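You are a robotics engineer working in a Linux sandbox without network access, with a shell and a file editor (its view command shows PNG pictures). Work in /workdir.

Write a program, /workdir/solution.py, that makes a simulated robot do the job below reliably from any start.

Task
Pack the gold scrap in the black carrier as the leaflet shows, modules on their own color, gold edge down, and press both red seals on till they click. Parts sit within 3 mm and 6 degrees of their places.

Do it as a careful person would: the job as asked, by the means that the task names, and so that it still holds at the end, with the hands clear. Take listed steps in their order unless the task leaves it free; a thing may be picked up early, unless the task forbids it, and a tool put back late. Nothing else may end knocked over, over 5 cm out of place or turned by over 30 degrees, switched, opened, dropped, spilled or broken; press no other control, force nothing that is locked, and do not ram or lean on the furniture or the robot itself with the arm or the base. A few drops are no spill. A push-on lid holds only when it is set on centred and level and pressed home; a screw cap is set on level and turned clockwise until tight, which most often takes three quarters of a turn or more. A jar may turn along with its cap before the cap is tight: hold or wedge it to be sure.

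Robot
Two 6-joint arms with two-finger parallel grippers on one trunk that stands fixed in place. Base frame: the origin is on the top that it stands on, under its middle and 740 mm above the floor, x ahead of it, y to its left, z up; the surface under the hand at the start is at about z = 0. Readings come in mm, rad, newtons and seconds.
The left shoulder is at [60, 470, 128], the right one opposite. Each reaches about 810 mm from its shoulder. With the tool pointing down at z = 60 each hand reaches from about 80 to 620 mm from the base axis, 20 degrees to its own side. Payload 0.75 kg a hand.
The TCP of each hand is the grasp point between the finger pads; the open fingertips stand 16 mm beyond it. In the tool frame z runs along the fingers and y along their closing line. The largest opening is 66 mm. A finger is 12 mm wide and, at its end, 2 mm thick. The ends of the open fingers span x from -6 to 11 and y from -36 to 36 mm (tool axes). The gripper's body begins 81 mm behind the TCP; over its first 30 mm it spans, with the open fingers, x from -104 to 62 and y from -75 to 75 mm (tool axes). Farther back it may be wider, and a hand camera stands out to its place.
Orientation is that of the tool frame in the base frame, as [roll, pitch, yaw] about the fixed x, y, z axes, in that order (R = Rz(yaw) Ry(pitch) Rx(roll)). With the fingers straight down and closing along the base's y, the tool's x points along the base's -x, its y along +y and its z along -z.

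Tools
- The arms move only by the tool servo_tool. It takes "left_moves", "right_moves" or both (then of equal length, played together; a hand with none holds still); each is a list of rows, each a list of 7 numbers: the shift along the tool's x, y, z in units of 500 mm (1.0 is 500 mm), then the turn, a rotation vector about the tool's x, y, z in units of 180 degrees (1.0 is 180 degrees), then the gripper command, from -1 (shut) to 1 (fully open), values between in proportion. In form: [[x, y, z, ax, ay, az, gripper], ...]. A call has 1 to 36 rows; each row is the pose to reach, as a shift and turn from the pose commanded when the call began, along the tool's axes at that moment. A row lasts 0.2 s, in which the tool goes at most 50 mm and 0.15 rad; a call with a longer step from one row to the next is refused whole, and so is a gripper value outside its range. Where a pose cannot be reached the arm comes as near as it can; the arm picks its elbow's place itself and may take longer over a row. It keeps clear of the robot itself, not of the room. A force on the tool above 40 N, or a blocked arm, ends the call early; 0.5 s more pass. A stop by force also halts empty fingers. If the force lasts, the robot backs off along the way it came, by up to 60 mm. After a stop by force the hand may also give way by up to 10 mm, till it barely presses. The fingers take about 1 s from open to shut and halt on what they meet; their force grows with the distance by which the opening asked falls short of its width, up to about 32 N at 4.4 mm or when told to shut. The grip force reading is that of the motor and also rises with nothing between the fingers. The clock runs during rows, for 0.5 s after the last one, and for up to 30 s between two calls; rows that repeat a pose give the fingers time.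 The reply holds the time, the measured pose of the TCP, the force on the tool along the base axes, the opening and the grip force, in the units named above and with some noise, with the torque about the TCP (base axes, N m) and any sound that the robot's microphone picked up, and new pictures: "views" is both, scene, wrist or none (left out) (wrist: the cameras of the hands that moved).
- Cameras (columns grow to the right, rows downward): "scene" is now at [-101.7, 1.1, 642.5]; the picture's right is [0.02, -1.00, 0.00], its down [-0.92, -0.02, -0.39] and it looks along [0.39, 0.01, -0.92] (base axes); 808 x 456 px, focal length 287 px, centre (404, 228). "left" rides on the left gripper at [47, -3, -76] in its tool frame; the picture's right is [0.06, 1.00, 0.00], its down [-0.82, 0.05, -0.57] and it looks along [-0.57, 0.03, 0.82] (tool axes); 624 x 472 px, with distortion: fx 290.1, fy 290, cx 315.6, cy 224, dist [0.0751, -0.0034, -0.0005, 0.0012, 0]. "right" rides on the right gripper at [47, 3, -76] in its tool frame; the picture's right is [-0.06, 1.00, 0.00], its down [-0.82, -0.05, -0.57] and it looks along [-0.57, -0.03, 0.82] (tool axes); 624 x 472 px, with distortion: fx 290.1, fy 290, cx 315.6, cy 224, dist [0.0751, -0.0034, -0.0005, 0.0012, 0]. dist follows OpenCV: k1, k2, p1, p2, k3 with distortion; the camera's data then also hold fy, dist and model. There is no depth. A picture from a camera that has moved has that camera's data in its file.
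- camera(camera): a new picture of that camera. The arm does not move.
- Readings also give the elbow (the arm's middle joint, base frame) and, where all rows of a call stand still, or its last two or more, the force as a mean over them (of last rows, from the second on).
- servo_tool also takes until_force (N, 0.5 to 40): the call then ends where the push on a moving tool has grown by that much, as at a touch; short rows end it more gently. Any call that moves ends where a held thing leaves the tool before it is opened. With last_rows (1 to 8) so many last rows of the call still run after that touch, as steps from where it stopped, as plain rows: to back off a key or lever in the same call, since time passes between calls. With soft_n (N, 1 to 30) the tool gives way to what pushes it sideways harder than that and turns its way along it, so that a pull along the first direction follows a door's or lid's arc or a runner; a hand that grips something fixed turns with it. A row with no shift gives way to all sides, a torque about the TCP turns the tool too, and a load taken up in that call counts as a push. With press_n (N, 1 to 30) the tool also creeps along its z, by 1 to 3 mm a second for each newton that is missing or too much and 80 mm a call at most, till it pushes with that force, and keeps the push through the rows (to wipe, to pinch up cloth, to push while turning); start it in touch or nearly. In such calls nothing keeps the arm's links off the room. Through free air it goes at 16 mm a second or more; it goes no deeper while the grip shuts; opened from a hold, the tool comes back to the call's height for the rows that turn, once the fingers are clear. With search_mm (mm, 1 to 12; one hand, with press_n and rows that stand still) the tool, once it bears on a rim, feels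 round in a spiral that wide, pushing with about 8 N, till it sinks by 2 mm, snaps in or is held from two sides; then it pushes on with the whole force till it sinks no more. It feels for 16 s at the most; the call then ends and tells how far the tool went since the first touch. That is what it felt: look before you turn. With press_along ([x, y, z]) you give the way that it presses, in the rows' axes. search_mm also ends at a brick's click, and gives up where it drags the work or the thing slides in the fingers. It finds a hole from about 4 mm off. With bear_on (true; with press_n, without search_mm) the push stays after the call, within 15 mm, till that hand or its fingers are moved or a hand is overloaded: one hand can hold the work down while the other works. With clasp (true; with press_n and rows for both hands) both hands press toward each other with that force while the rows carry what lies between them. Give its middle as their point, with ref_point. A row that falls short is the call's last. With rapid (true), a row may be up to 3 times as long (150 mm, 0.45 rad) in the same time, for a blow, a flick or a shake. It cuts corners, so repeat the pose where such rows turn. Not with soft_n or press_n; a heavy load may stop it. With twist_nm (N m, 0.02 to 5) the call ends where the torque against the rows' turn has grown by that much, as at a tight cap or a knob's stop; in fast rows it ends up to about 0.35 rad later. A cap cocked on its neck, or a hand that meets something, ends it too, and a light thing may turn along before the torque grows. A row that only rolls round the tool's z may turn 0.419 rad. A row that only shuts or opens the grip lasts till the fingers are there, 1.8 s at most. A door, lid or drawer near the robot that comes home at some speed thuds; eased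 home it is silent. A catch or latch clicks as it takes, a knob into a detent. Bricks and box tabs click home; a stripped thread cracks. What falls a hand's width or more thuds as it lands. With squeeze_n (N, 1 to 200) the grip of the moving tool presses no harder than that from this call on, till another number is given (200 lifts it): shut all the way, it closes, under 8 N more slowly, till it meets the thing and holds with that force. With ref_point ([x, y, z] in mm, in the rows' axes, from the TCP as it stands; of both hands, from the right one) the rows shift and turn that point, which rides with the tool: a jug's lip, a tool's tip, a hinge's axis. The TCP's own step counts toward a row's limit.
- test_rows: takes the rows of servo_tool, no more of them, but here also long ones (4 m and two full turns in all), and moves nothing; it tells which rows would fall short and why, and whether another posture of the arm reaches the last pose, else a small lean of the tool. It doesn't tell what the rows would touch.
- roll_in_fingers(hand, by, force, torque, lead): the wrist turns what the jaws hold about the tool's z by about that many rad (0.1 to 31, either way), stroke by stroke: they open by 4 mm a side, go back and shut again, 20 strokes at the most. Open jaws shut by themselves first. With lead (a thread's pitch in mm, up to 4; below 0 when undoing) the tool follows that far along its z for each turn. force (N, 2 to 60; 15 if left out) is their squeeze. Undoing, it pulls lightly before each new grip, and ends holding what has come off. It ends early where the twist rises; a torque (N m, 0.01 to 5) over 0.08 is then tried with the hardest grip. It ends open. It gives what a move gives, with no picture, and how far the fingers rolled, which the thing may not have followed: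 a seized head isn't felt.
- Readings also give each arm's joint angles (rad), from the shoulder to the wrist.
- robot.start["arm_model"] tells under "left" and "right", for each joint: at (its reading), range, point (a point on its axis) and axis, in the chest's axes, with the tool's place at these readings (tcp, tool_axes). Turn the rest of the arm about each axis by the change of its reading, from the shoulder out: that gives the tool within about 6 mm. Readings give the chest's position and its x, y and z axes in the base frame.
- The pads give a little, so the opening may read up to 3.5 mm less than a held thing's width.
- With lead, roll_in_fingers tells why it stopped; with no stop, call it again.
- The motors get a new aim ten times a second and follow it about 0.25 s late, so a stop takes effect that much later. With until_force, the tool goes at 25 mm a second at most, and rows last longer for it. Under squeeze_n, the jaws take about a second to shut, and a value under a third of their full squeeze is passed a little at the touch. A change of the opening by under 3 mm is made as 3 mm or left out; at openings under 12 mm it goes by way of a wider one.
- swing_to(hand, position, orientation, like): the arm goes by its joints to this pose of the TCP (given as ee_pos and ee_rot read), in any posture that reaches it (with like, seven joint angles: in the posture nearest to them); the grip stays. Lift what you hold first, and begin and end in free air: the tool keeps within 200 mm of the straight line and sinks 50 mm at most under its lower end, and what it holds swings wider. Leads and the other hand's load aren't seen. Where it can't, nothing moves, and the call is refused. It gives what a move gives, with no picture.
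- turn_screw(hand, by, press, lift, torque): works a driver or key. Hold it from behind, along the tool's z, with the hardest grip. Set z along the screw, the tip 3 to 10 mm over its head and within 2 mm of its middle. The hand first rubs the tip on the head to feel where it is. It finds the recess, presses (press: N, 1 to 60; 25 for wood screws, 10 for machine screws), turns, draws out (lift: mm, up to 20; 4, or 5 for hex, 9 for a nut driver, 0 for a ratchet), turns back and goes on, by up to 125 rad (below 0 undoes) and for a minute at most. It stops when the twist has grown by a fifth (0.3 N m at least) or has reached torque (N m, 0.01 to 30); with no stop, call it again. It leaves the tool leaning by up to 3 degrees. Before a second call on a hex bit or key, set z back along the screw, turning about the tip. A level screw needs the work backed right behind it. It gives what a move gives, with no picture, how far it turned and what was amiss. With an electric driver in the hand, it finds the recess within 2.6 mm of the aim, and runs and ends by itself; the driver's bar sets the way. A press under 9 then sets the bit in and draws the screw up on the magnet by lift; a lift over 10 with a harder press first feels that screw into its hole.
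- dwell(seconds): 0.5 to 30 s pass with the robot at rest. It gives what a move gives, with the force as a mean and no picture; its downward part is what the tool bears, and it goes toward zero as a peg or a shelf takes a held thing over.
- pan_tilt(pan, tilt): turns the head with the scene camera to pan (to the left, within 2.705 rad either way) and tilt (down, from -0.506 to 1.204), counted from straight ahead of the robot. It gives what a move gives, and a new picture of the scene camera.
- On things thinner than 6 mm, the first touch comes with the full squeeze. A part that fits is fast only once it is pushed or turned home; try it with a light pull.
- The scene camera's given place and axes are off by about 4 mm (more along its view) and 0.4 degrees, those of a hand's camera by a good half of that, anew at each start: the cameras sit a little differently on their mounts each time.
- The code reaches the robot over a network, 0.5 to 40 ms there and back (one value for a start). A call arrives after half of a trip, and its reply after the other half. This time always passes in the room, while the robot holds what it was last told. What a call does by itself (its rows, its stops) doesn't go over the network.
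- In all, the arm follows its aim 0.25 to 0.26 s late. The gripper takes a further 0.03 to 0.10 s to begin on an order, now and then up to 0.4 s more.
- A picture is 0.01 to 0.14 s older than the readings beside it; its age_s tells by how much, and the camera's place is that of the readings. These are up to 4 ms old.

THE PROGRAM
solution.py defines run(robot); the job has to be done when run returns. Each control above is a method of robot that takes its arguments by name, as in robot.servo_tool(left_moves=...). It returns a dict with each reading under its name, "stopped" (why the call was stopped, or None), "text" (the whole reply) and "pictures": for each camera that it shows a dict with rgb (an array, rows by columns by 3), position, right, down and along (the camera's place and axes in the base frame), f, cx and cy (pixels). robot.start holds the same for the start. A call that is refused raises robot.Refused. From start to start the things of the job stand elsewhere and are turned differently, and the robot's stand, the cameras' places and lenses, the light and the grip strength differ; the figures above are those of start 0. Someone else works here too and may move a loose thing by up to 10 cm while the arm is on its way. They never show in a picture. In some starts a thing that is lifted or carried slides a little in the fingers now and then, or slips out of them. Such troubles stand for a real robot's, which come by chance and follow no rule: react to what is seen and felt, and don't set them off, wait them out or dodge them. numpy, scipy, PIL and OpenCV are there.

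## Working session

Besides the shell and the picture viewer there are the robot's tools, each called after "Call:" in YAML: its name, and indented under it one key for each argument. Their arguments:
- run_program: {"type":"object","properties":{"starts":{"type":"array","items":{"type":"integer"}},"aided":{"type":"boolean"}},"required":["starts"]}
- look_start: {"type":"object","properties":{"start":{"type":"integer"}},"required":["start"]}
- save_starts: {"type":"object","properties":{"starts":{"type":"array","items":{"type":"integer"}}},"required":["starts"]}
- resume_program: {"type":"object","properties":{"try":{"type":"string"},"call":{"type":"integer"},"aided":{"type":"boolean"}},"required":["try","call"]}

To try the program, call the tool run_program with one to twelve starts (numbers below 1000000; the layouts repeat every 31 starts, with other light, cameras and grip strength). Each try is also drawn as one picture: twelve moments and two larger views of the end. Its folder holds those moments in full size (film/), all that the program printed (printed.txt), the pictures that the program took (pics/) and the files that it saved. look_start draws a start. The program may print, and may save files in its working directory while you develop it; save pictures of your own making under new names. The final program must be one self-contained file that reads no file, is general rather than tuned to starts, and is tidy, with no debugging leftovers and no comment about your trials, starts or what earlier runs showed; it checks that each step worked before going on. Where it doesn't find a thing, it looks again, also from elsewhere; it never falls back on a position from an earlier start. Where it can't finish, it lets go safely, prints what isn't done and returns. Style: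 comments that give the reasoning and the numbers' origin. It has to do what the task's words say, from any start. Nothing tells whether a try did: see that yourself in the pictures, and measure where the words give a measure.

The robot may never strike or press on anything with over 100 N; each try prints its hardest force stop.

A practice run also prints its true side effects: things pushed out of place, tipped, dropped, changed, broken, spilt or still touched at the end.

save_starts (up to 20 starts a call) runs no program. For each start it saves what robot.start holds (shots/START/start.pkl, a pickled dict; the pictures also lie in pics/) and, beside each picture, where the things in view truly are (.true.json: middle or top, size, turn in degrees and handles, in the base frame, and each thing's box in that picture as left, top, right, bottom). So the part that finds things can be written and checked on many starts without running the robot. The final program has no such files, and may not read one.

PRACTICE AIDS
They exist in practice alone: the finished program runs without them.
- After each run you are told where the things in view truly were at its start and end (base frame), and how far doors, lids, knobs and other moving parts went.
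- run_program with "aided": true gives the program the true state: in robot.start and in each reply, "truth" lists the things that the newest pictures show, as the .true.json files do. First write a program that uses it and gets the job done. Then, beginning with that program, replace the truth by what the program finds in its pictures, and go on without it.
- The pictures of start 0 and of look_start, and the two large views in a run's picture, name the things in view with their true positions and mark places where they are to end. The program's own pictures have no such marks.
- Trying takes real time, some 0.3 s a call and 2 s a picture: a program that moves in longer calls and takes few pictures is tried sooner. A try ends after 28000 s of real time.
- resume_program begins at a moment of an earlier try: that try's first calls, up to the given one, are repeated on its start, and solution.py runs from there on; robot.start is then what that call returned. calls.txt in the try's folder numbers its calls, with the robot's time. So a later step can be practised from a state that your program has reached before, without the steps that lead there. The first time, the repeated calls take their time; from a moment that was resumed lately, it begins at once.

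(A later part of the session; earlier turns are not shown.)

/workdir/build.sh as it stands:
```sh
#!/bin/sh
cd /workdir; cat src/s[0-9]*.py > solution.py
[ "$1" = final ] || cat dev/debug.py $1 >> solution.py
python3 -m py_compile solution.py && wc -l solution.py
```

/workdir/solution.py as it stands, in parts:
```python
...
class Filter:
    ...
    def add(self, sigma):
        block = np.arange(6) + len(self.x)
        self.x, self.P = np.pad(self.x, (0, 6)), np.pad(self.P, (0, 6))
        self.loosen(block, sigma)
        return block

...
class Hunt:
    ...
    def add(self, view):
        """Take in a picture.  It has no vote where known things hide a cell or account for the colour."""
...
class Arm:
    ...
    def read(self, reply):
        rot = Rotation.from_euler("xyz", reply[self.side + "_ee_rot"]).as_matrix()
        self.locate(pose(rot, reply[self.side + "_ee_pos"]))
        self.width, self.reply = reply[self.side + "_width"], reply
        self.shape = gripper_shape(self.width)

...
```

```bash
cd /workdir && sed -n 260,500p src/s7_job.py; cat dev/debug.py
```

```text
        def tool(T):
            return carrier.world() @ T @ inv(thing.local())

        self.cell.make_room(arm, tool(seat))
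        self.cell.travel(arm, raised(tool(way[0]), 42))
        self.post_watcher(arm, carrier.world() @ seat)
        self.observe(arm)
        away = carrier.world()[:3, :3] @ unit(gap(way[0], way[1])[:3])
        fickle = thing.kind in (*MODULES, "seal")       # these pivot in the fingers when they miss
        # Unless it succeeds, this pose is shunned; a fickle part has but one go a time, so it gets a second.
        shunned = list(thing.shunned)
        thing.shunned += [(arm, tool(seat))] * (self.setbacks > 0 or not fickle)
        self.home_in(arm, lambda: tool(way[0]), apply(thing.local(), footprint(thing)), 1.1 if fickle else 1.5,
                     lambda: self.observe(arm), away)

        def descend(a, b, anew):
            down = arm.glide(tool(a), tool(b))
            if anew:
                arm.approach(tool(a), away, down)
            else:
                arm.follow(down)
            self.kalman.loosen(carrier.block, JOSTLED)
            self.observe(arm)
            heights = self.misfit(thing, seat)[:, 2]
            height = heights.max() if b is way[-1] else heights.min()
            return height < GUIDED[thing.kind] or thing.kind == "seal" and self.cell.clicked

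        for attempt in range(1 if fickle else 8):
            if all(descend(a, b, attempt > 0) for a, b in zip(way, way[1:])):
                thing.shunned = shunned
                return
            miss = gap(carrier.world() @ seat, thing.world()) * [1, 1, 0, 0, 0, 1]
            if not fickle:
                arm.learn(nudged(thing.world(), miss) @ inv(thing.local()), 0.5)
            arm.back_off(UP, 30)
        raise Trouble(f"the {thing.kind} does not go down into its place")

    def press(self, arm):
        """Press on a seal, no harder than it takes to make it click."""
        limit = 26 if arm.held else 36      # beyond the first it slides in the fingers; at 40 N the robot stops
        with contextlib.suppress(Collision):
            for force in SEAL_FORCES:
                if not self.cell.clicked and norm(arm.reply[arm.side + "_force"]) < limit:
                    arm.press_down(force)

    def insert(self, arm, seat):
        thing = arm.held
        self.lower(arm, seat)
        if thing.kind == "seal":
            self.press(arm)
        self.release(arm)
        self.kalman.loosen(self.cell.carrier.block, JOSTLED)
        thing.put(seat, LET_GO, self.cell.carrier)
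        self.verify(thing, seat, self.watch_carrier(self.watchers + [arm]))

    def press_home(self, seal):
        """Press a seal that sits on its stud, but has not clicked, with shut fingertips."""
        _, arm, grasp = min(Planner(self.cell, seal).holds, key=lambda hold: hold[0], default=(None,) * 3)
        if not arm:
            raise Trouble("no hand gets at the seal")

        # Leaning tips touch with one corner.  Off the seal's middle, it would cock the seal on its stud.
        corner = TIP - (4.8 * np.sign(round(grasp.T[2, 0], 1)), 0, 0)

        def above():    # that corner 7 mm over its top
            return seal.world() @ pose(grasp.T[:3, :3], (0, 0, SEAL_HEIGHT + 7)) @ shift(*-corner)

        arm.opening = OPEN
        self.cell.make_room(arm, above())
        self.cell.travel(arm, raised(above(), 45))
        self.sight(arm, seal)
        arm.grip(0)
        self.home_in(arm, above, corner[None], 1.2, lambda: None)
        arm.follow(arm.glide(above(), raised(above(), -9)))
        self.press(arm)
        arm.press_down(0)
        arm.back_off(UP, HOVER)
        if not self.cell.clicked:
            raise Trouble("the seal has not clicked")

    def in_place(self, thing, seat):
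        """Whether the thing, as last seen, is down in this seat."""
        # The seats leave 1 mm of play, so a part that is down and near is within the task's 3 mm.
        near = (20, 6) if thing.kind in MODULES else 5      # where a module is along its length is hard to read

        def fits(T):
            off = self.misfit(thing, T)
            aside = abs(off[:, :2] @ (self.cell.carrier.world() @ T)[:2, :2]).max(0)
            height = off[:, 2].max() - min(0, off[:, 2].min())      # no corner can really be below its seat
            return height < DOWN_BY[thing.kind] and (aside < near).all()

        standing = not (thing.lost or isinstance(thing.parent, Arm)) and thing.world()[2, 2] > 0.9
        return standing and any(map(fits, turned_copies(thing.kind, seat)))

    def verify(self, thing, seat, views):
        """Tell from these pictures, or else from a new one, whether a part is down in its seat.

        Pulling at a part that sits right would do harm, so the fit is not let loose: the seated pose
        is weighed only against those with one end or both caught on the seat's rim.
        """
        cell, height = self.cell, ENTRY[thing.kind]
        tip, lean = np.arcsin(height / 2 / thing.shape.boxes[0, 3]), min(0.1, 3 / thing.shape.extent)
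        doubt = np.array([1.5, 1.5, 2.5, lean, lean, 0.03])

        def support(T):
            thing.put(T, doubt, cell.carrier)
            fits = [Fit(self.kalman, view, thing, cell.things) for view in views]
            return sum(fit.evidence - fit.surprise / 10 for fit in fits) + 0.5 * (T is seat)

        perched = [raised(seat, height)] + [raised(seat, height / 2) @ turn(axis, side * tip) for side in (-1, 1)
                                            for axis in ((0, 1) if thing.kind in CHIP_HALF else (1,))]
        for last in (False, True):
            thing.put(max([seat] + perched, key=support), doubt, cell.carrier)
            seen = any([cell.track(view, thing, None, 0.35) for view in views])
            if seen and self.in_place(thing, seat):
                thing.put(seat, LET_GO / 2, cell.carrier)
                return
            if not last:
                cameras = [view.world() for view in views]
                views = [cell.look_at(thing.centre(), 190 + thing.shape.extent / 2, unlike=cameras)]
                cell.track(views[0], cell.carrier, PUSHED, 0.6)
        thing.lost = not seen
        raise Trouble(f"the {thing.kind} does not sit right")

    # -- the steps ------------------------------------------------------------
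    def fetch(self, thing, seat):
        """Get the thing into a hand that can seat it, if need be by way of the other hand or the table."""
        for _ in range(4):
            planner = Planner(self.cell, thing)
            goals = turned_copies(thing.kind, self.cell.carrier.world() @ seat)
            plan = direct = planner.direct(planner.holds, goals)
            if not direct or direct[0] > 7:     # awkward: a stretched arm, a steep lean or a tight squeeze
                passing = thing.kind in MODULES or thing.kind == "bar" and thing.world()[2, 2] < 0.5
                detour = planner.handover(goals) if passing else planner.relay(goals)
                if detour and (not direct or detour[0] + 5 < direct[0]):
                    plan = detour
            plan = plan or planner.resting()
            if not plan:
                thing.lost = not isinstance(thing.parent, Arm)      # a new look may place it better
                break
            _, arm, grasp, *place = plan
            if not arm.held:
                self.pick(arm, thing, grasp)
            if plan is direct:
                return
            (self.hand_over if len(place) == 2 else self.set_down)(arm, *place)
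        raise Trouble(f"no hand can bring the {thing.kind} to its place")

    def pack(self, thing, seat):
        cell = self.cell
        if isinstance(thing.parent, Arm) and self.setbacks >= 3:    # it may not sit in the fingers as it seems to
            self.lay_down(thing.parent)
        for lost in (t for t in (cell.carrier, thing) if t.lost):
            cell.find(lost, lost.centre())
        seats = turned_copies(thing.kind, seat)
        if self.in_place(thing, seat) or thing.kind == "seal" and cell.clicked:
            self.verify(thing, min(seats, key=lambda T: norm(gap(cell.carrier.world() @ T, thing.world())[3:])), [])
        else:
            self.fetch(thing, seat)
            arm, planner = thing.parent, Planner(cell, thing)

            def cost(option):
                T = cell.carrier.world() @ option
                return reach_cost(arm, T @ arm.grasp.T) + planner.risk(arm, T, arm.grasp)

            self.insert(arm, min(seats, key=cost))
        if thing.kind == "seal" and not cell.clicked:
            self.press_home(thing)
        thing.packed = True

    def regroup(self):
        """After a trouble: note what has been lost and get the hands clear of the things."""
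        for arm in self.cell.arms:
            arm.lead = -SAG
            with contextlib.suppress(Trouble):
                if arm.world()[2, 3] < 75:
                    arm.back_off(UP, 50)
            try:
                if arm.held:
                    self.check_grip(arm)
            except Trouble as trouble:
                print(trouble)

    def persist(self, step, *arguments):
        """Try a step again and again, but do not keep running into something."""
        tries = TRIES
        while True:
            try:
                return step(*arguments)
            except Trouble as trouble:
                print(trouble)
                self.setbacks += 1
                self.regroup()
                tries -= TRIES / 3 if isinstance(trouble, Collision) else 1
                if tries <= 0:
                    raise

    def work(self):
        cell = self.cell
        for arm in cell.arms:
            arm.swing(arm.park_pose())
            arm.parked = True
        self.persist(cell.survey_table)
        for arm in cell.arms:
            self.persist(cell.calibrate, arm)
        self.persist(cell.survey_rack)
        self.persist(cell.survey_chips)
        while self.steps:
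            kind, seat = self.steps[0]
            goal = (cell.carrier.world() @ seat)[:3, 3]
            thing = min((t for t in cell.all(kind) if not t.packed), key=lambda t: (t.lost, norm(t.centre() - goal)))
            cell.clicked = False
            self.persist(self.pack, thing, seat)
            self.steps.pop(0)

    def finish(self):
        """Lay down whatever is still held and take the hands away."""
        for arm in self.cell.arms:
            with contextlib.suppress(Trouble):
                self.persist(self.lay_down, arm)
        for arm in self.cell.arms:
            with contextlib.suppress(Trouble):
                self.cell.park(arm)


def run(robot):
    packer = Packer(robot)
    try:
        with contextlib.suppress(Trouble):      # each trouble has been printed as it came
            packer.work()
    finally:
        packer.finish()
        print("Not done: " + ", ".join(kind for kind, _ in packer.steps) if packer.steps else "Packed and sealed.")


# ============================ development only ===============================
import pickle, time, traceback, os
np.set_printoptions(suppress=True, precision=2, linewidth=220)
_LOG = open('log.txt', 'w'); _D = dict(cell=None, n=0, calls=0, t=0.0, truth=None, depth=0)
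def L(*a): print(f"{_D['t']:6.1f} #{_D['calls']}", *a, file=_LOG, flush=True)
class _Rob:
    def __init__(s, r): s._r = r; s.start = r.start; s.Refused = r.Refused
    def __getattr__(s, name):
        f = getattr(s._r, name)
        def g(**kw):
            try: r = f(**kw)
            except Exception as e: L('   !!', name, 'refused', e); raise
            _D['calls'] += 1; _D['t'] = r.get('time', _D['t'])
            if r.get('pictures'): _D['truth'] = r.get('truth'); _D['pic'] = list(r['pictures'].values())[0]
            odd = [l for l in r['text'].split('\n') if l and not l.startswith(('left_', 'right_', 'chest', 'head', 'time', 'truth', 'left joints allow', 'right joints allow', 'stops so far', 'stopped in'))]
            if name not in ('camera', 'pan_tilt') and (odd or r['stopped']): L('   !!', name, r['stopped'], odd)
            return r
        return g
class _P(pickle.Pickler):
    def persistent_id(s, o):
        if isinstance(o, _Rob) or getattr(o, '__name__', '') == 'call': return 'robot'
        if isinstance(o, Shape): return 'shape ' + next((k for k, v in SHAPES.items() if v is o), '')
        if isinstance(o, type) and o.__module__ == __name__: return 'class ' + o.__name__
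def _name(t): return f"{t.kind}{[u for u in _D['cell'].things if u.kind == t.kind].index(t) if t in _D['cell'].things else '?'}"
def _fmt(T):
    return f"{T[:3, 3].round(1)} yaw {np.degrees(np.arctan2(T[1, 0], T[0, 0])):.1f} tilt {np.degrees(np.arccos(np.clip(T[2, 2], -1, 1))):.1f}"
_NM = {'carrier': 'shipping carrier', 'green module': 'memory module', 'blue module': 'memory module', 'large chip': 'large ceramic chip', 'small chip': 'small ceramic chip', 'bar': 'keeper bar', 'lid': 'carrier lid', 'seal': 'press seal'}
_H = {'carrier': 26, 'green module': 15, 'blue module': 15, 'large chip': 4, 'small chip': 4, 'bar': 7.8, 'lid': 37, 'seal': 8.3}
def _truth(t):
    tr = _D['truth']
    if not tr or t.kind not in _NM: return ''
    tr = [o for o in (tr if isinstance(tr, list) else tr['things']) if o['name'] == _NM[t.kind]]
    if not tr: return ''
    c = apply(t.world(), [0, 0, _H[t.kind]]); o = min(tr, key=lambda o: norm(c - o['centre']))
    return f"ERR {(c - o['centre']).round(1)} true yaw {o['yaw']} tilt {o['tilt']}"
def _overlay(view, extra=()):
    im = (255 * (view.rgb[:, :, ::-1] / 255.) ** 0.65).astype('uint8').copy(); ts = _D['cell'].things + [t for t in extra if t not in _D['cell'].things]
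    for t in ts:
        rows, uv, n = view.outline(t.shape, inv(view.world()) @ t.world(), [(inv(view.world()) @ o.world(), o.shape.boxes) for o in ts + view.hands if o is not t])
        for u in uv: im[int(round(u[1])), int(round(u[0]))] = (0, 255, 255)
    cv2.imwrite(f"ov{view.n:03d}.jpg", im, [cv2.IMWRITE_JPEG_QUALITY, 93])
def _wrap(cls, name, before=None, after=None):
    f = getattr(cls, name)
    def g(s, *a, **k):
        if before: before(s, *a, **k)
        r = f(s, *a, **k)
        if after: after(r, s, *a, **k)
        return r
    setattr(cls, name, g)
def _snap(view, cell, arm=None, **k):
    _D['n'] += 1; view.n = _D['n']; side = arm.side if isinstance(arm, Arm) else 'scene'
    keep = [a.reply for a in cell.arms]
    for a in cell.arms: a.reply = None
    pic = dict(_D['pic']); pic['rgb'] = cv2.imencode('.png', pic['rgb'])[1]
    with open(f"st{view.n:03d}.pkl", 'wb') as f: _P(f).dump(dict(cell=cell, side=side, pic=pic, truth=_D['truth'], call=_D['calls']))
    for a, r in zip(cell.arms, keep): a.reply = r
    L(f"  look {view.n} {side}"); _overlay(view)
_wrap(Cell, 'look', after=_snap); _wrap(Cell, 'overview', after=_snap)
_wrap(Cell, '__init__', before=lambda s, r: _D.update(cell=s))
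_FITS = []
_wrap(Fit, '__init__', after=lambda r, s, *a, **k: _FITS.append(f"{s.hits}/{s.expected}e{s.evidence:.1f}s{getattr(s, 'surprise', 0):.1f}"))
def _tr(r, cell, view, t, *a, **k):
    L(f"   {'ok  ' if r else 'FAIL'} {_name(t)} {' '.join(_FITS[:2] + _FITS[2:][-1:])} {_fmt(t.world())}", f"nudge {cell.kalman.x[t.block] * [1, 1, 1, 57.3, 57.3, 57.3]}" if isinstance(t.parent, Arm) else '', _truth(t)); _overlay(view, [t])
for n in ('track', 'detect'): _wrap(Cell, n, before=lambda *a, **k: _FITS.clear(), after=_tr)
def _ap(r, arm, T, *a, **k): L(f"  approach {arm.side[0]} miss {gap(arm.world(), T) * [1, 1, 1, 1e3, 1e3, 1e3]} lead {(arm.lead * 1e3).round(0)} q2 {arm.q[2]:.2f}")
_wrap(Arm, 'learn', before=lambda s, *a: _ap(None, s, *a))
_wrap(Arm, 'approach', before=lambda s, T, away, on=(): L('  approach-try') if len(on) else None)
_wrap(Arm, 'grip', after=lambda r, arm, o: L(f"  grip {arm.side[0]} {o:.0f} -> {arm.width} F {arm.reply[arm.side + '_grasp_force']}"))
def _mf(r, s, t, seat):
    arm = t.parent if isinstance(t.parent, Arm) else None
    if not arm and (norm(r.mean(0)) > 25 or _D.get('mf') == (_D['calls'], tuple(r.mean(0).round(1))) or abs(r[:, :2]).max() > 25): return
    _D['mf'] = (_D['calls'], tuple(r.mean(0).round(1)))
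    L(f"  misfit {r.mean(0).round(1)} z {r[:, 2].round(1)}", f"F {arm.reply[arm.side + '_force']} w {arm.width} aim-q {gap(arm.aim, forward(arm.shoulder, arm.q + arm.lead))[:3].round(1)}" if arm else '')
_wrap(Packer, 'misfit', after=_mf)
if hasattr(Packer, 'report'): _wrap(Packer, 'report', before=lambda s, t, seat, seen: s.misfit(t, seat))
def _arg(a):
    if isinstance(a, Arm): return a.side
    if isinstance(a, Thing): return _name(a)
    if isinstance(a, Grasp): return f"G({apply(a.T, TIP).round(0)} z {a.T[:3, 2]} x {a.T[:3, 0]})"
    if isinstance(a, np.ndarray) and a.shape == (4, 4): return _fmt(a)
    return str(a)[:60]
for cls, names in ((Packer, 'pack take set_down hand_over insert release verify regroup press_home'), (Cell, 'park find calibrate hunt')):
    for n in names.split():
        if hasattr(cls, n): _wrap(cls, n, before=lambda s, *a, n=n, **k: None if n == 'park' and a[0].parked else L(n.upper() if n == 'pack' else n, *map(_arg, a)))
_RF = []
_wrap(Hunt, 'refined', after=lambda r, s, *a: _RF.append(f"{r[0]:.1f}/{r[1]:.2f}"))
def _cc(r, h, *a):
    L(f"   {'FOUND' if r else 'NOTYET'} {_name(h.thing)} v{len(h.views)} {' '.join(_RF)} {_fmt(h.thing.world())}", _truth(h.thing))
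    for v, _ in h.views: _overlay(v, [h.thing])
_wrap(Hunt, 'conclude', before=lambda *a: _RF.clear(), after=_cc)
for n in ('direct', 'relay', 'resting', 'handover'):
    _wrap(Planner, n, after=lambda r, s, *a, n=n: None if n == 'direct' and a[0] is not s.holds or n == 'direct' and len(a[1]) and a[1][0][2, 3] == 0 else L('  plan', n, len(s.holds), f'{r[0]:.1f}' if r else None))
_wrap(Trouble, '__init__', before=lambda s, *a: L('TROUBLE', *a))
_run = run
def run(robot):
    t0 = time.time()
    try: _run(_Rob(robot))
    except Exception: traceback.print_exc(limit=-4); L(traceback.format_exc())
    L('END real', round(time.time() - t0), 'cpu', round(time.process_time()), 'rss', __import__('resource').getrusage(0).ru_maxrss // 1024, [(a.side, (a.kalman.x[a.offsets] * 1e3).round(0), a.kalman.x[a.mount_error]) for a in _D['cell'].arms])
_wrap(Arm, 'press_down', before=lambda s, f: _D.update(z=s.world()[:3, 3]), after=lambda r, s, f: f and L('  pressed', s.world()[:3, 3] - _D['z'], s.reply[s.side + '_force'], s.width))
```

```bash
cd /workdir && ./build.sh final && awk 'length>120{print FILENAME": "FNR": "length}' solution.py; python3 -m pyflakes solution.py 2>&1 | head; grep -n -i -E "truth|open\(|pickle|start [0-9]|run [0-9]|trial|earlier run|debug" solution.py; python3 - <<'E'
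import ast,re,collections
src=open('/workdir/solution.py').read()
t=ast.parse(src)
names=set()
for n in ast.walk(t):
    if isinstance(n,(ast.FunctionDef,ast.ClassDef)): names.add(n.name)
    if isinstance(n,ast.Name) and isinstance(n.ctx,ast.Store): names.add(n.id)
    if isinstance(n,ast.Attribute) and isinstance(n.ctx,ast.Store): names.add(n.attr)
    if isinstance(n,ast.alias): names.add((n.asname or n.name))
words=collections.Counter(re.findall(r'\w+',src))
print([n for n in names if words[n]<2])
E
```

```text
2286 solution.py
python3.13: No module named pyflakes
941:        trial, fits = Filter(kalman), []
942:        trial.forget(self.thing.block, doubt)
945:            fits.append(Fit(trial, view, self.thing, self.others))
946:            trial.accept(fits[-1])
948:        T = self.thing.local(trial.x)
950:        return evidence, share, T, trial
975:        trial = self.refined(kalman, *self.settled(T))[3]
976:        kalman.x, kalman.P = trial.x, trial.P
1431:            trial = Filter(self.kalman)
1432:            trial.forget(thing.block, doubt)
1434:            fit = Fit(trial, view, thing, self.things)
[]
```

Call:
run_program:
  starts: [310,311,312,313,314,315,316,317,318,319,320,321]
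  aided: false

```text
start 310: the program ran to its end; ended at 1145 s after 584 calls; force stops 0; side effects: none; picture: runs/039_start310/film.png
truly, at the start (base frame, mm): shipping carrier middle [310.0, -80.0, 26.0], turned -90.0 degrees; memory module middle [285.0, -331.0, 23.0], turned -90.0 degrees; memory module middle [285.0, -409.0, 23.0], turned -90.0 degrees; memory module middle [285.0, -357.0, 23.0], turned -90.0 degrees; memory module middle [285.0, -435.0, 23.0], turned -90.0 degrees; memory module middle [285.0, -305.0, 23.0], turned -90.0 degrees; memory module middle [285.0, -383.0, 23.0], turned -90.0 degrees; large ceramic chip middle [433.0, -272.0, 20.0], turned -92.0 degrees; large ceramic chip middle [430.0, -415.0, 20.0], turned -90.0 degrees; small ceramic chip middle [429.0, -336.0, 20.0], turned -79.0 degrees; small ceramic chip middle [432.0, -473.0, 20.0], turned -91.0 degrees; keeper bar middle [470.0, -26.0, 8.0], turned -88.0 degrees; carrier lid middle [213.0, 278.0, 37.0], turned -171.0 degrees; press seal middle [181.0, 93.0, 9.0], turned -101.0 degrees; press seal middle [198.0, -75.0, 9.0], turned 100.0 degrees; hank of wire middle [671.0, -469.0, 6.0], turned -43.0 degrees
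truly, at the end (base frame, mm): shipping carrier middle [309.0, -81.0, 26.0], turned -90.0 degrees; memory module middle [309.0, 19.0, 23.0], turned 90.0 degrees; memory module middle [309.0, -21.0, 23.0], turned -90.0 degrees; memory module middle [309.0, -1.0, 23.0], turned 90.0 degrees; memory module middle [309.0, -81.0, 23.0], turned 90.0 degrees; memory module middle [309.0, -41.0, 23.0], turned 90.0 degrees; memory module middle [309.0, -61.0, 23.0], turned 90.0 degrees; large ceramic chip middle [271.0, -130.0, 18.0], turned -180.0 degrees; large ceramic chip middle [347.0, -129.0, 18.0], turned 90.0 degrees; small ceramic chip middle [271.0, -180.0, 18.0], turned -90.0 degrees; small ceramic chip middle [347.0, -180.0, 18.0], turned 90.0 degrees; keeper bar middle [310.0, -31.0, 46.0], turned -90.0 degrees; carrier lid middle [309.0, -80.0, 45.0], turned -90.0 degrees; press seal middle [309.0, 71.0, 22.0], turned 168.0 degrees; press seal middle [310.0, -233.0, 22.0], turned -165.0 degrees
Packed and sealed.

start 311: the program ran to its end; ended at 1350 s after 626 calls; force stops 0; side effects: none; picture: runs/039_start311/film.png
truly, at the start (base frame, mm): shipping carrier middle [165.0, 169.0, 26.0], turned 171.0 degrees; memory module middle [235.0, -81.0, 23.0], turned -90.0 degrees; memory module middle [235.0, -159.0, 23.0], turned -90.0 degrees; memory module middle [235.0, -107.0, 23.0], turned -90.0 degrees; memory module middle [235.0, -185.0, 23.0], turned -90.0 degrees; memory module middle [235.0, -55.0, 23.0], turned -90.0 degrees; memory module middle [235.0, -133.0, 23.0], turned -90.0 degrees; large ceramic chip middle [382.0, -27.0, 20.0], turned -90.0 degrees; large ceramic chip middle [380.0, -165.0, 20.0],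 turned -90.0 degrees; small ceramic chip middle [378.0, -100.0, 20.0], turned -86.0 degrees; small ceramic chip middle [384.0, -228.0, 20.0], turned -82.0 degrees; keeper bar middle [383.0, 200.0, 8.0], turned -90.0 degrees; carrier lid middle [384.0, 552.0, 37.0], turned -26.0 degrees; press seal middle [275.0, 8.0, 9.0], turned -83.0 degrees; press seal middle [379.0, 84.0, 9.0], turned 77.0 degrees; packing leaflet middle [569.0, 170.0, 133.0], turned -90.0 degrees
truly, at the end (base frame, mm): shipping carrier middle [164.0, 165.0, 26.0], turned 171.0 degrees; memory module middle [263.0, 149.0, 23.0], turned -9.0 degrees; memory module middle [224.0, 155.0, 23.0], turned -9.0 degrees; memory module middle [243.0, 152.0, 23.0], turned -9.0 degrees; memory module middle [165.0, 165.0, 23.0], turned -9.0 degrees; memory module middle [203.0, 160.0, 23.0], turned -9.0 degrees; memory module middle [184.0, 161.0, 23.0], turned -9.0 degrees; large ceramic chip middle [124.0, 211.0, 18.0], turned -10.0 degrees; large ceramic chip middle [110.0, 136.0, 18.0], turned -9.0 degrees; small ceramic chip middle [73.0, 219.0, 18.0], turned -10.0 degrees; small ceramic chip middle [60.0, 144.0, 18.0], turned -9.0 degrees; keeper bar middle [214.0, 157.0, 46.0], turned 171.0 degrees; carrier lid middle [165.0, 165.0, 45.0], turned 171.0 degrees; press seal middle [14.0, 190.0, 22.0], turned -57.0 degrees; press seal middle [314.0, 141.0, 22.0], turned -115.0 degrees
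the fingers missed the seal
Packed and sealed.

start 312: the program ran to its end; ended at 1288 s after 643 calls; force stops 0; side effects: none; picture: runs/039_start312/film.png
truly, at the start (base frame, mm): shipping carrier middle [293.0, -64.0, 26.0], turned -88.0 degrees; memory module middle [285.0, -331.0, 23.0], turned -90.0 degrees; memory module middle [285.0, -409.0, 23.0], turned -90.0 degrees; memory module middle [285.0, -357.0, 23.0], turned -90.0 degrees; memory module middle [285.0, -435.0, 23.0], turned -90.0 degrees; memory module middle [285.0, -305.0, 23.0], turned -90.0 degrees; memory module middle [285.0, -383.0, 23.0], turned -90.0 degrees; large ceramic chip middle [435.0, -265.0, 20.0], turned -94.0 degrees; large ceramic chip middle [430.0, -415.0, 20.0], turned -90.0 degrees; small ceramic chip middle [418.0, -343.0, 20.0], turned -94.0 degrees; small ceramic chip middle [426.0, -474.0, 20.0], turned -85.0 degrees; keeper bar middle [466.0, 64.0, 8.0], turned -69.0 degrees; carrier lid middle [401.0, 325.0, 37.0], turned 136.0 degrees; press seal middle [439.0, -107.0, 9.0], turned -34.0 degrees; press seal middle [410.0, -163.0, 9.0], turned -84.0 degrees; packing leaflet middle [619.0, -80.0, 133.0], turned -90.0 degrees
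truly, at the end (base frame, mm): shipping carrier middle [293.0, -64.0, 26.0], turned -88.0 degrees; memory module middle [289.0, 35.0, 23.0], turned 92.0 degrees; memory module middle [291.0, -4.0, 23.0], turned 92.0 degrees; memory module middle [290.0, 15.0, 23.0], turned 92.0 degrees; memory module middle [292.0, -65.0, 23.0], turned 92.0 degrees; memory module middle [291.0, -25.0, 23.0], turned 92.0 degrees; memory module middle [292.0, -45.0, 23.0], turned 92.0 degrees; large ceramic chip middle [257.0, -113.0, 18.0], turned 2.0 degrees; large ceramic chip middle [333.0, -111.0, 18.0], turned -88.0 degrees; small ceramic chip middle [258.0, -164.0, 18.0], turned 2.0 degrees; small ceramic chip middle [334.0, -162.0, 18.0], turned 92.0 degrees; keeper bar middle [291.0, -15.0, 46.0], turned -88.0 degrees; carrier lid middle [292.0, -64.0, 45.0], turned -88.0 degrees; press seal middle [288.0, 88.0, 22.0], turned -124.0 degrees; press seal middle [297.0, -216.0, 22.0], turned -171.0 degrees
the green module does not go down into its place
the blue module does not go down into its place
Packed and sealed.

start 313: the program ran to its end; ended at 1250 s after 621 calls; force stops 0; side effects: none; picture: runs/039_start313/film.png
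truly, at the start (base frame, mm): shipping carrier middle [284.0, -33.0, 26.0], turned -97.0 degrees; memory module middle [285.0, -281.0, 23.0], turned -90.0 degrees; memory module middle [285.0, -359.0, 23.0], turned -90.0 degrees; memory module middle [285.0, -307.0, 23.0], turned -90.0 degrees; memory module middle [285.0, -385.0, 23.0], turned -90.0 degrees; memory module middle [285.0, -255.0, 23.0], turned -90.0 degrees; memory module middle [285.0, -333.0, 23.0], turned -90.0 degrees; large ceramic chip middle [430.0, -220.0, 20.0], turned -90.0 degrees; large ceramic chip middle [430.0, -365.0, 20.0], turned -90.0 degrees; small ceramic chip middle [433.0, -292.0, 20.0], turned -90.0 degrees; small ceramic chip middle [430.0, -430.0, 20.0], turned -90.0 degrees; keeper bar middle [426.0, 82.0, 8.0], turned -87.0 degrees; carrier lid middle [420.0, 273.0, 37.0], turned -1.0 degrees; press seal middle [436.0, -55.0, 9.0], turned 45.0 degrees; press seal middle [474.0, 131.0, 9.0], turned 68.0 degrees; packing leaflet middle [614.0, -87.0, 133.0], turned -93.0 degrees
truly, at the end (base frame, mm): shipping carrier middle [283.0, -36.0, 26.0], turned -97.0 degrees; memory module middle [296.0, 63.0, 23.0], turned 83.0 degrees; memory module middle [290.0, 23.0, 23.0], turned 83.0 degrees; memory module middle [292.0, 43.0, 23.0], turned 83.0 degrees; memory module middle [283.0, -36.0, 23.0], turned -97.0 degrees; memory module middle [287.0, 3.0, 23.0], turned 83.0 degrees; memory module middle [285.0, -17.0, 23.0], turned 83.0 degrees; large ceramic chip middle [240.0, -79.0, 18.0], turned -7.0 degrees; large ceramic chip middle [315.0, -89.0, 18.0], turned 173.0 degrees; small ceramic chip middle [232.0, -130.0, 18.0], turned 82.0 degrees; small ceramic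 chip middle [309.0, -139.0, 18.0], turned 83.0 degrees; keeper bar middle [289.0, 13.0, 46.0], turned -97.0 degrees; carrier lid middle [282.0, -35.0, 45.0], turned 83.0 degrees; press seal middle [264.0, -187.0, 22.0], turned 104.0 degrees; press seal middle [302.0, 115.0, 22.0], turned -29.0 degrees
the green module does not go down into its place
Packed and sealed.

start 314: the program ran to its end; ended at 1155 s after 594 calls; force stops 0; side effects: none; picture: runs/039_start314/film.png
truly, at the start (base frame, mm): shipping carrier middle [204.0, 29.0, 26.0], turned -89.0 degrees; memory module middle [185.0, -231.0, 23.0], turned -90.0 degrees; memory module middle [185.0, -309.0, 23.0], turned -90.0 degrees; memory module middle [185.0, -257.0, 23.0], turned -90.0 degrees; memory module middle [185.0, -335.0, 23.0], turned -90.0 degrees; memory module middle [185.0, -205.0, 23.0], turned -90.0 degrees; memory module middle [185.0, -283.0, 23.0], turned -90.0 degrees; large ceramic chip middle [330.0, -170.0, 20.0], turned -90.0 degrees; large ceramic chip middle [330.0, -315.0, 20.0], turned -90.0 degrees; small ceramic chip middle [335.0, -245.0, 20.0], turned -107.0 degrees; small ceramic chip middle [331.0, -378.0, 20.0], turned -78.0 degrees; keeper bar middle [357.0, 54.0, 8.0], turned -75.0 degrees; carrier lid middle [381.0, 409.0, 37.0], turned 90.0 degrees; press seal middle [53.0, -140.0, 9.0], turned 151.0 degrees; press seal middle [275.0, -316.0, 9.0], turned 166.0 degrees; packing leaflet middle [502.0, -41.0, 133.0], turned -88.0 degrees
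truly, at the end (base frame, mm): shipping carrier middle [201.0, 30.0, 26.0], turned -88.0 degrees; memory module middle [198.0, 130.0, 23.0], turned -88.0 degrees; memory module middle [198.0, 90.0, 23.0], turned 92.0 degrees; memory module middle [199.0, 110.0, 23.0], turned -89.0 degrees; memory module middle [200.0, 30.0, 23.0], turned 92.0 degrees; memory module middle [199.0, 70.0, 23.0], turned -88.0 degrees; memory module middle [200.0, 50.0, 23.0], turned 92.0 degrees; large ceramic chip middle [164.0, -19.0, 18.0], turned 1.0 degrees; large ceramic chip middle [241.0, -17.0, 18.0], turned 2.0 degrees; small ceramic chip middle [166.0, -69.0, 18.0], turned -89.0 degrees; small ceramic chip middle [242.0, -67.0, 18.0], turned 1.0 degrees; keeper bar middle [200.0, 81.0, 46.0], turned 92.0 degrees; carrier lid middle [200.0, 30.0, 45.0], turned 92.0 degrees; press seal middle [196.0, 182.0, 22.0], turned -22.0 degrees; press seal middle [205.0, -122.0, 22.0], turned 75.0 degrees; dead circuit board middle [550.0, -540.0, 8.0], turned -85.0 degrees
Packed and sealed.

start 315: the program ran to its end; ended at 1352 s after 668 calls; force stops 0; side effects: none; picture: runs/039_start315/film.png
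truly, at the start (base frame, mm): shipping carrier middle [182.0, 106.0, 26.0], turned -85.0 degrees; memory module middle [285.0, -131.0, 23.0], turned -90.0 degrees; memory module middle [285.0, -209.0, 23.0], turned -90.0 degrees; memory module middle [285.0, -157.0, 23.0], turned -90.0 degrees; memory module middle [285.0, -235.0, 23.0], turned -90.0 degrees; memory module middle [285.0, -105.0, 23.0], turned -90.0 degrees; memory module middle [285.0, -183.0, 23.0], turned -90.0 degrees; large ceramic chip middle [430.0, -70.0, 20.0], turned -90.0 degrees; large ceramic chip middle [431.0, -213.0, 20.0], turned -86.0 degrees; small ceramic chip middle [425.0, -149.0, 20.0], turned -84.0 degrees; small ceramic chip middle [425.0, -278.0, 20.0], turned -79.0 degrees; keeper bar middle [417.0, 198.0, 8.0], turned -65.0 degrees; carrier lid middle [412.0, 425.0, 37.0], turned -1.0 degrees; press seal middle [452.0, 67.0, 9.0], turned -155.0 degrees; press seal middle [485.0, 8.0, 9.0], turned -45.0 degrees; packing leaflet middle [613.0, 101.0, 133.0], turned -89.0 degrees
truly, at the end (base frame, mm): shipping carrier middle [187.0, 106.0, 26.0], turned -86.0 degrees; memory module middle [181.0, 206.0, 23.0], turned -86.0 degrees; memory module middle [183.0, 166.0, 23.0], turned 94.0 degrees; memory module middle [182.0, 186.0, 23.0], turned -86.0 degrees; memory module middle [188.0, 106.0, 23.0], turned 93.0 degrees; memory module middle [185.0, 146.0, 23.0], turned 93.0 degrees; memory module middle [186.0, 126.0, 23.0], turned -86.0 degrees; large ceramic chip middle [152.0, 56.0, 18.0], turned 3.0 degrees; large ceramic chip middle [229.0, 60.0, 18.0], turned 4.0 degrees; small ceramic chip middle [156.0, 5.0, 18.0], turned 94.0 degrees; small ceramic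 chip middle [231.0, 9.0, 18.0], turned -177.0 degrees; keeper bar middle [184.0, 155.0, 46.0], turned -86.0 degrees; carrier lid middle [187.0, 107.0, 45.0], turned -87.0 degrees; press seal middle [178.0, 258.0, 22.0], turned -174.0 degrees; press seal middle [197.0, -45.0, 22.0], turned 3.0 degrees
Packed and sealed.

start 316: the program ran to its end; ended at 1480 s after 671 calls; force stops 0; side effects: none; picture: runs/039_start316/film.png
truly, at the start (base frame, mm): shipping carrier middle [183.0, 189.0, 26.0], turned -15.0 degrees; memory module middle [235.0, -81.0, 23.0], turned -90.0 degrees; memory module middle [235.0, -159.0, 23.0], turned -90.0 degrees; memory module middle [235.0, -107.0, 23.0], turned -90.0 degrees; memory module middle [235.0, -185.0, 23.0], turned -90.0 degrees; memory module middle [235.0, -55.0, 23.0], turned -90.0 degrees; memory module middle [235.0, -133.0, 23.0], turned -90.0 degrees; large ceramic chip middle [380.0, -18.0, 20.0], turned -96.0 degrees; large ceramic chip middle [380.0, -165.0, 20.0], turned -90.0 degrees; small ceramic chip middle [371.0, -99.0, 20.0], turned -86.0 degrees; small ceramic chip middle [380.0, -230.0, 20.0], turned -90.0 degrees; keeper bar middle [404.0, 274.0, 8.0], turned -97.0 degrees; carrier lid middle [298.0, 570.0, 37.0], turned 97.0 degrees; press seal middle [393.0, 164.0, 9.0], turned 89.0 degrees; press seal middle [551.0, -114.0, 9.0], turned -55.0 degrees; dead circuit board middle [600.0, -390.0, 8.0], turned -85.0 degrees
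truly, at the end (base frame, mm): shipping carrier middle [182.0, 187.0, 26.0], turned -15.0 degrees; memory module middle [86.0, 214.0, 23.0], turned -15.0 degrees; memory module middle [124.0, 202.0, 23.0], turned -16.0 degrees; memory module middle [104.0, 208.0, 23.0], turned 165.0 degrees; memory module middle [182.0, 187.0, 23.0], turned 165.0 degrees; memory module middle [143.0, 198.0, 23.0], turned -15.0 degrees; memory module middle [163.0, 192.0, 23.0], turned -16.0 degrees; large ceramic chip middle [218.0, 139.0, 18.0], turned 164.0 degrees; large ceramic chip middle [239.0, 211.0, 18.0], turned 164.0 degrees; small ceramic chip middle [267.0, 124.0, 18.0], turned 164.0 degrees; small ceramic chip middle [287.0, 198.0, 18.0], turned 164.0 degrees; keeper bar middle [133.0, 201.0, 46.0], turned -16.0 degrees; carrier lid middle [182.0, 188.0, 45.0], turned 165.0 degrees; press seal middle [35.0, 228.0, 22.0], turned 74.0 degrees; press seal middle [329.0, 147.0, 22.0], turned 111.0 degrees
the left hand does not settle where it should
the blue module does not go down into its place
Packed and sealed.

start 317: the program ran to its end; ended at 1487 s after 774 calls; force stops 0; side effects: none; picture: runs/039_start317/film.png
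truly, at the start (base frame, mm): shipping carrier middle [232.0, 19.0, 26.0], turned 98.0 degrees; memory module middle [285.0, -231.0, 23.0], turned -90.0 degrees; memory module middle [285.0, -309.0, 23.0], turned -90.0 degrees; memory module middle [285.0, -257.0, 23.0], turned -90.0 degrees; memory module middle [285.0, -335.0, 23.0], turned -90.0 degrees; memory module middle [285.0, -205.0, 23.0], turned -90.0 degrees; memory module middle [285.0, -283.0, 23.0], turned -90.0 degrees; large ceramic chip middle [430.0, -170.0, 20.0], turned -90.0 degrees; large ceramic chip middle [430.0, -314.0, 20.0], turned -87.0 degrees; small ceramic chip middle [432.0, -227.0, 17.0], turned -96.0 degrees; small ceramic chip middle [425.0, -385.0, 20.0], turned -95.0 degrees; keeper bar middle [417.0, 117.0, 8.0], turned 77.0 degrees; carrier lid middle [328.0, 314.0, 37.0], turned -174.0 degrees; press seal middle [372.0, -7.0, 9.0], turned 89.0 degrees; press seal middle [368.0, -91.0, 9.0], turned 87.0 degrees; packing leaflet middle [619.0, 20.0, 133.0], turned -90.0 degrees
truly, at the end (base frame, mm): shipping carrier middle [238.0, 24.0, 26.0], turned 100.0 degrees; memory module middle [255.0, -74.0, 23.0], turned 100.0 degrees; memory module middle [249.0, -35.0, 23.0], turned -80.0 degrees; memory module middle [251.0, -55.0, 23.0], turned -80.0 degrees; memory module middle [238.0, 24.0, 23.0], turned -80.0 degrees; memory module middle [245.0, -15.0, 23.0], turned 100.0 degrees; memory module middle [242.0, 5.0, 23.0], turned 100.0 degrees; large ceramic chip middle [267.0, 78.0, 18.0], turned 10.0 degrees; large ceramic chip middle [193.0, 65.0, 18.0], turned -171.0 degrees; small ceramic chip middle [259.0, 128.0, 18.0], turned -80.0 degrees; small ceramic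 chip middle [184.0, 115.0, 18.0], turned 10.0 degrees; keeper bar middle [247.0, -24.0, 46.0], turned -81.0 degrees; carrier lid middle [237.0, 24.0, 45.0], turned 100.0 degrees; press seal middle [213.0, 174.0, 22.0], turned 97.0 degrees; press seal middle [264.0, -125.0, 22.0], turned 5.0 degrees
the right hand does not settle where it should
the green module does not go down into its place
the green module does not go down into its place
the right arm was stopped: stopped in row 11 (right hand): the held thing left the tool; the commanded pose is now the measured one
the large chip has slipped out
the large chip does not go down into its place
Packed and sealed.

start 318: the program ran to its end; ended at 1177 s after 626 calls; force stops 0; side effects: none; picture: runs/039_start318/film.png
truly, at the start (base frame, mm): shipping carrier middle [197.0, 30.0, 26.0], turned -102.0 degrees; memory module middle [285.0, -231.0, 23.0], turned -90.0 degrees; memory module middle [285.0, -309.0, 23.0], turned -90.0 degrees; memory module middle [285.0, -257.0, 23.0], turned -90.0 degrees; memory module middle [285.0, -335.0, 23.0], turned -90.0 degrees; memory module middle [285.0, -205.0, 23.0], turned -90.0 degrees; memory module middle [285.0, -283.0, 23.0], turned -90.0 degrees; large ceramic chip middle [435.0, -172.0, 20.0], turned -94.0 degrees; large ceramic chip middle [425.0, -312.0, 20.0], turned -92.0 degrees; small ceramic chip middle [430.0, -245.0, 20.0], turned -90.0 degrees; small ceramic chip middle [436.0, -383.0, 20.0], turned -78.0 degrees; keeper bar middle [379.0, 119.0, 8.0], turned -76.0 degrees; carrier lid middle [330.0, 382.0, 37.0], turned -169.0 degrees; press seal middle [451.0, 3.0, 9.0], turned -109.0 degrees; press seal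 middle [632.0, -241.0, 9.0], turned -82.0 degrees; packing leaflet middle [619.0, 20.0, 133.0], turned -90.0 degrees
truly, at the end (base frame, mm): shipping carrier middle [197.0, 30.0, 26.0], turned -101.0 degrees; memory module middle [217.0, 128.0, 23.0], turned 78.0 degrees; memory module middle [208.0, 88.0, 23.0], turned 79.0 degrees; memory module middle [213.0, 108.0, 23.0], turned -102.0 degrees; memory module middle [196.0, 29.0, 23.0], turned -101.0 degrees; memory module middle [204.0, 69.0, 23.0], turned -101.0 degrees; memory module middle [200.0, 50.0, 23.0], turned -101.0 degrees; large ceramic chip middle [150.0, -10.0, 18.0], turned -11.0 degrees; large ceramic chip middle [225.0, -26.0, 18.0], turned -11.0 degrees; small ceramic chip middle [140.0, -60.0, 18.0], turned 79.0 degrees; small ceramic chip middle [215.0, -75.0, 18.0], turned -11.0 degrees; keeper bar middle [206.0, 80.0, 46.0], turned 79.0 degrees; carrier lid middle [196.0, 29.0, 45.0], turned 79.0 degrees; press seal middle [227.0, 179.0, 22.0], turned -146.0 degrees; press seal middle [167.0, -119.0, 22.0], turned -25.0 degrees
the blue module does not go down into its place
Packed and sealed.

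start 319: the program ran to its end; ended at 1366 s after 723 calls; force stops 0; side effects: none; picture: runs/039_start319/film.png
truly, at the start (base frame, mm): shipping carrier middle [299.0, -55.0, 26.0], turned -93.0 degrees; memory module middle [285.0, -331.0, 23.0], turned -90.0 degrees; memory module middle [285.0, -409.0, 23.0], turned -90.0 degrees; memory module middle [285.0, -357.0, 23.0], turned -90.0 degrees; memory module middle [285.0, -435.0, 23.0], turned -90.0 degrees; memory module middle [285.0, -305.0, 23.0], turned -90.0 degrees; memory module middle [285.0, -383.0, 23.0], turned -90.0 degrees; large ceramic chip middle [427.0, -270.0, 20.0], turned -92.0 degrees; large ceramic chip middle [431.0, -417.0, 20.0], turned -87.0 degrees; small ceramic chip middle [427.0, -350.0, 20.0], turned -90.0 degrees; small ceramic chip middle [430.0, -480.0, 20.0], turned -90.0 degrees; keeper bar middle [429.0, 34.0, 8.0], turned 90.0 degrees; carrier lid middle [259.0, 339.0, 37.0], turned 87.0 degrees; press seal middle [436.0, -189.0, 9.0], turned -29.0 degrees; press seal middle [527.0, -319.0, 9.0], turned -13.0 degrees; packing leaflet middle [588.0, -44.0, 133.0], turned -84.0 degrees
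truly, at the end (base frame, mm): shipping carrier middle [300.0, -54.0, 26.0], turned -93.0 degrees; memory module middle [304.0, 45.0, 23.0], turned 87.0 degrees; memory module middle [302.0, 5.0, 23.0], turned -93.0 degrees; memory module middle [302.0, 25.0, 23.0], turned 87.0 degrees; memory module middle [299.0, -55.0, 23.0], turned 87.0 degrees; memory module middle [301.0, -15.0, 23.0], turned -93.0 degrees; memory module middle [300.0, -35.0, 23.0], turned 87.0 degrees; large ceramic chip middle [259.0, -101.0, 18.0], turned -2.0 degrees; large ceramic chip middle [335.0, -104.0, 18.0], turned 177.0 degrees; small ceramic chip middle [258.0, -151.0, 18.0], turned -93.0 degrees; small ceramic chip middle [333.0, -154.0, 18.0], turned 88.0 degrees; keeper bar middle [302.0, -5.0, 46.0], turned 87.0 degrees; carrier lid middle [299.0, -53.0, 45.0], turned -93.0 degrees; press seal middle [306.0, 98.0, 22.0], turned -121.0 degrees; press seal middle [293.0, -206.0, 22.0], turned 68.0 degrees
the green module does not go down into its place
the seal does not go down into its place
Packed and sealed.

start 320: the program ran to its end; ended at 1274 s after 621 calls; force stops 0; side effects: none; picture: runs/039_start320/film.png
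truly, at the start (base frame, mm): shipping carrier middle [290.0, 16.0, 26.0], turned -92.0 degrees; memory module middle [285.0, -231.0, 23.0], turned -90.0 degrees; memory module middle [285.0, -309.0, 23.0], turned -90.0 degrees; memory module middle [285.0, -257.0, 23.0], turned -90.0 degrees; memory module middle [285.0, -335.0, 23.0], turned -90.0 degrees; memory module middle [285.0, -205.0, 23.0], turned -90.0 degrees; memory module middle [285.0, -283.0, 23.0], turned -90.0 degrees; large ceramic chip middle [429.0, -173.0, 20.0], turned -96.0 degrees; large ceramic chip middle [429.0, -320.0, 20.0], turned -83.0 degrees; small ceramic chip middle [430.0, -245.0, 20.0], turned -90.0 degrees; small ceramic chip middle [430.0, -380.0, 20.0], turned -90.0 degrees; keeper bar middle [456.0, 108.0, 8.0], turned -88.0 degrees; carrier lid middle [348.0, 428.0, 37.0], turned 23.0 degrees; press seal middle [479.0, -18.0, 9.0], turned -62.0 degrees; press seal middle [584.0, -292.0, 9.0], turned -10.0 degrees; packing leaflet middle [610.0, -23.0, 133.0], turned -91.0 degrees
truly, at the end (base frame, mm): shipping carrier middle [289.0, 16.0, 26.0], turned -92.0 degrees; memory module middle [293.0, 116.0, 23.0], turned 88.0 degrees; memory module middle [290.0, 76.0, 23.0], turned 88.0 degrees; memory module middle [292.0, 97.0, 23.0], turned 88.0 degrees; memory module middle [288.0, 16.0, 23.0], turned -92.0 degrees; memory module middle [290.0, 56.0, 23.0], turned -92.0 degrees; memory module middle [289.0, 37.0, 23.0], turned 88.0 degrees; large ceramic chip middle [249.0, -30.0, 18.0], turned -2.0 degrees; large ceramic chip middle [325.0, -33.0, 18.0], turned 178.0 degrees; small ceramic chip middle [247.0, -80.0, 18.0], turned -92.0 degrees; small ceramic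 chip middle [324.0, -84.0, 18.0], turned 88.0 degrees; keeper bar middle [290.0, 66.0, 46.0], turned -92.0 degrees; carrier lid middle [288.0, 16.0, 45.0], turned 88.0 degrees; press seal middle [294.0, 168.0, 22.0], turned -133.0 degrees; press seal middle [284.0, -135.0, 22.0], turned 17.0 degrees
the right arm was stopped: stopped in row 7 (right hand): the held thing left the tool; the commanded pose is now the measured one
the blue module has slipped out
Packed and sealed.

start 321: the program ran to its end; ended at 1156 s after 581 calls; force stops 0; side effects: none; picture: runs/039_start321/film.png
truly, at the start (base frame, mm): shipping carrier middle [278.0, -66.0, 26.0], turned -96.0 degrees; memory module middle [285.0, -331.0, 23.0], turned -90.0 degrees; memory module middle [285.0, -409.0, 23.0], turned -90.0 degrees; memory module middle [285.0, -357.0, 23.0], turned -90.0 degrees; memory module middle [285.0, -435.0, 23.0], turned -90.0 degrees; memory module middle [285.0, -305.0, 23.0], turned -90.0 degrees; memory module middle [285.0, -383.0, 23.0], turned -90.0 degrees; large ceramic chip middle [430.0, -270.0, 20.0], turned -90.0 degrees; large ceramic chip middle [430.0, -415.0, 20.0], turned -90.0 degrees; small ceramic chip middle [430.0, -345.0, 20.0], turned -90.0 degrees; small ceramic chip middle [423.0, -475.0, 20.0], turned -100.0 degrees; keeper bar middle [412.0, -43.0, 8.0], turned 98.0 degrees; carrier lid middle [305.0, 256.0, 37.0], turned 17.0 degrees; press seal middle [498.0, -212.0, 9.0], turned 29.0 degrees; press seal middle [345.0, -274.0, 9.0], turned -71.0 degrees; packing leaflet middle [619.0, -80.0, 133.0], turned -90.0 degrees
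truly, at the end (base frame, mm): shipping carrier middle [278.0, -68.0, 26.0], turned -96.0 degrees; memory module middle [287.0, 30.0, 23.0], turned 84.0 degrees; memory module middle [284.0, -9.0, 23.0], turned -96.0 degrees; memory module middle [285.0, 11.0, 23.0], turned 84.0 degrees; memory module middle [277.0, -69.0, 23.0], turned 84.0 degrees; memory module middle [281.0, -29.0, 23.0], turned -96.0 degrees; memory module middle [280.0, -49.0, 23.0], turned 84.0 degrees; large ceramic chip middle [235.0, -113.0, 18.0], turned -6.0 degrees; large ceramic chip middle [311.0, -120.0, 18.0], turned 84.0 degrees; small ceramic chip middle [230.0, -163.0, 18.0], turned -6.0 degrees; small ceramic chip middle [305.0, -171.0, 18.0], turned 84.0 degrees; keeper bar middle [283.0, -19.0, 46.0], turned 84.0 degrees; carrier lid middle [277.0, -69.0, 45.0], turned 84.0 degrees; press seal middle [293.0, 83.0, 22.0], turned -70.0 degrees; press seal middle [262.0, -220.0, 22.0], turned 123.0 degrees
the seal is not where it was
the seal does not go down into its place
Packed and sealed.
```

```bash
cd /workdir && ls runs/039_start310 runs/039_start310/film | head -40; ls runs | tail -14; md5sum solution.py; cat src/s[0-9]*.py | md5sum
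```

```text
runs/039_start310:
calls.txt
film
film.png
pics
printed.txt
solution.py

runs/039_start310/film:
00_0s.png
01_39s.png
02_71s.png
03_131s.png
04_207s.png
05_261s.png
06_365s.png
07_461s.png
08_642s.png
09_887s.png
10_987s.png
11_1145s.png
038_start184
038_start187
039_start310
039_start311
039_start312
039_start313
039_start314
039_start315
039_start316
039_start317
039_start318
039_start319
039_start320
039_start321
73f25420165176c2975c247247e7004c  solution.py
73f25420165176c2975c247247e7004c  -
```

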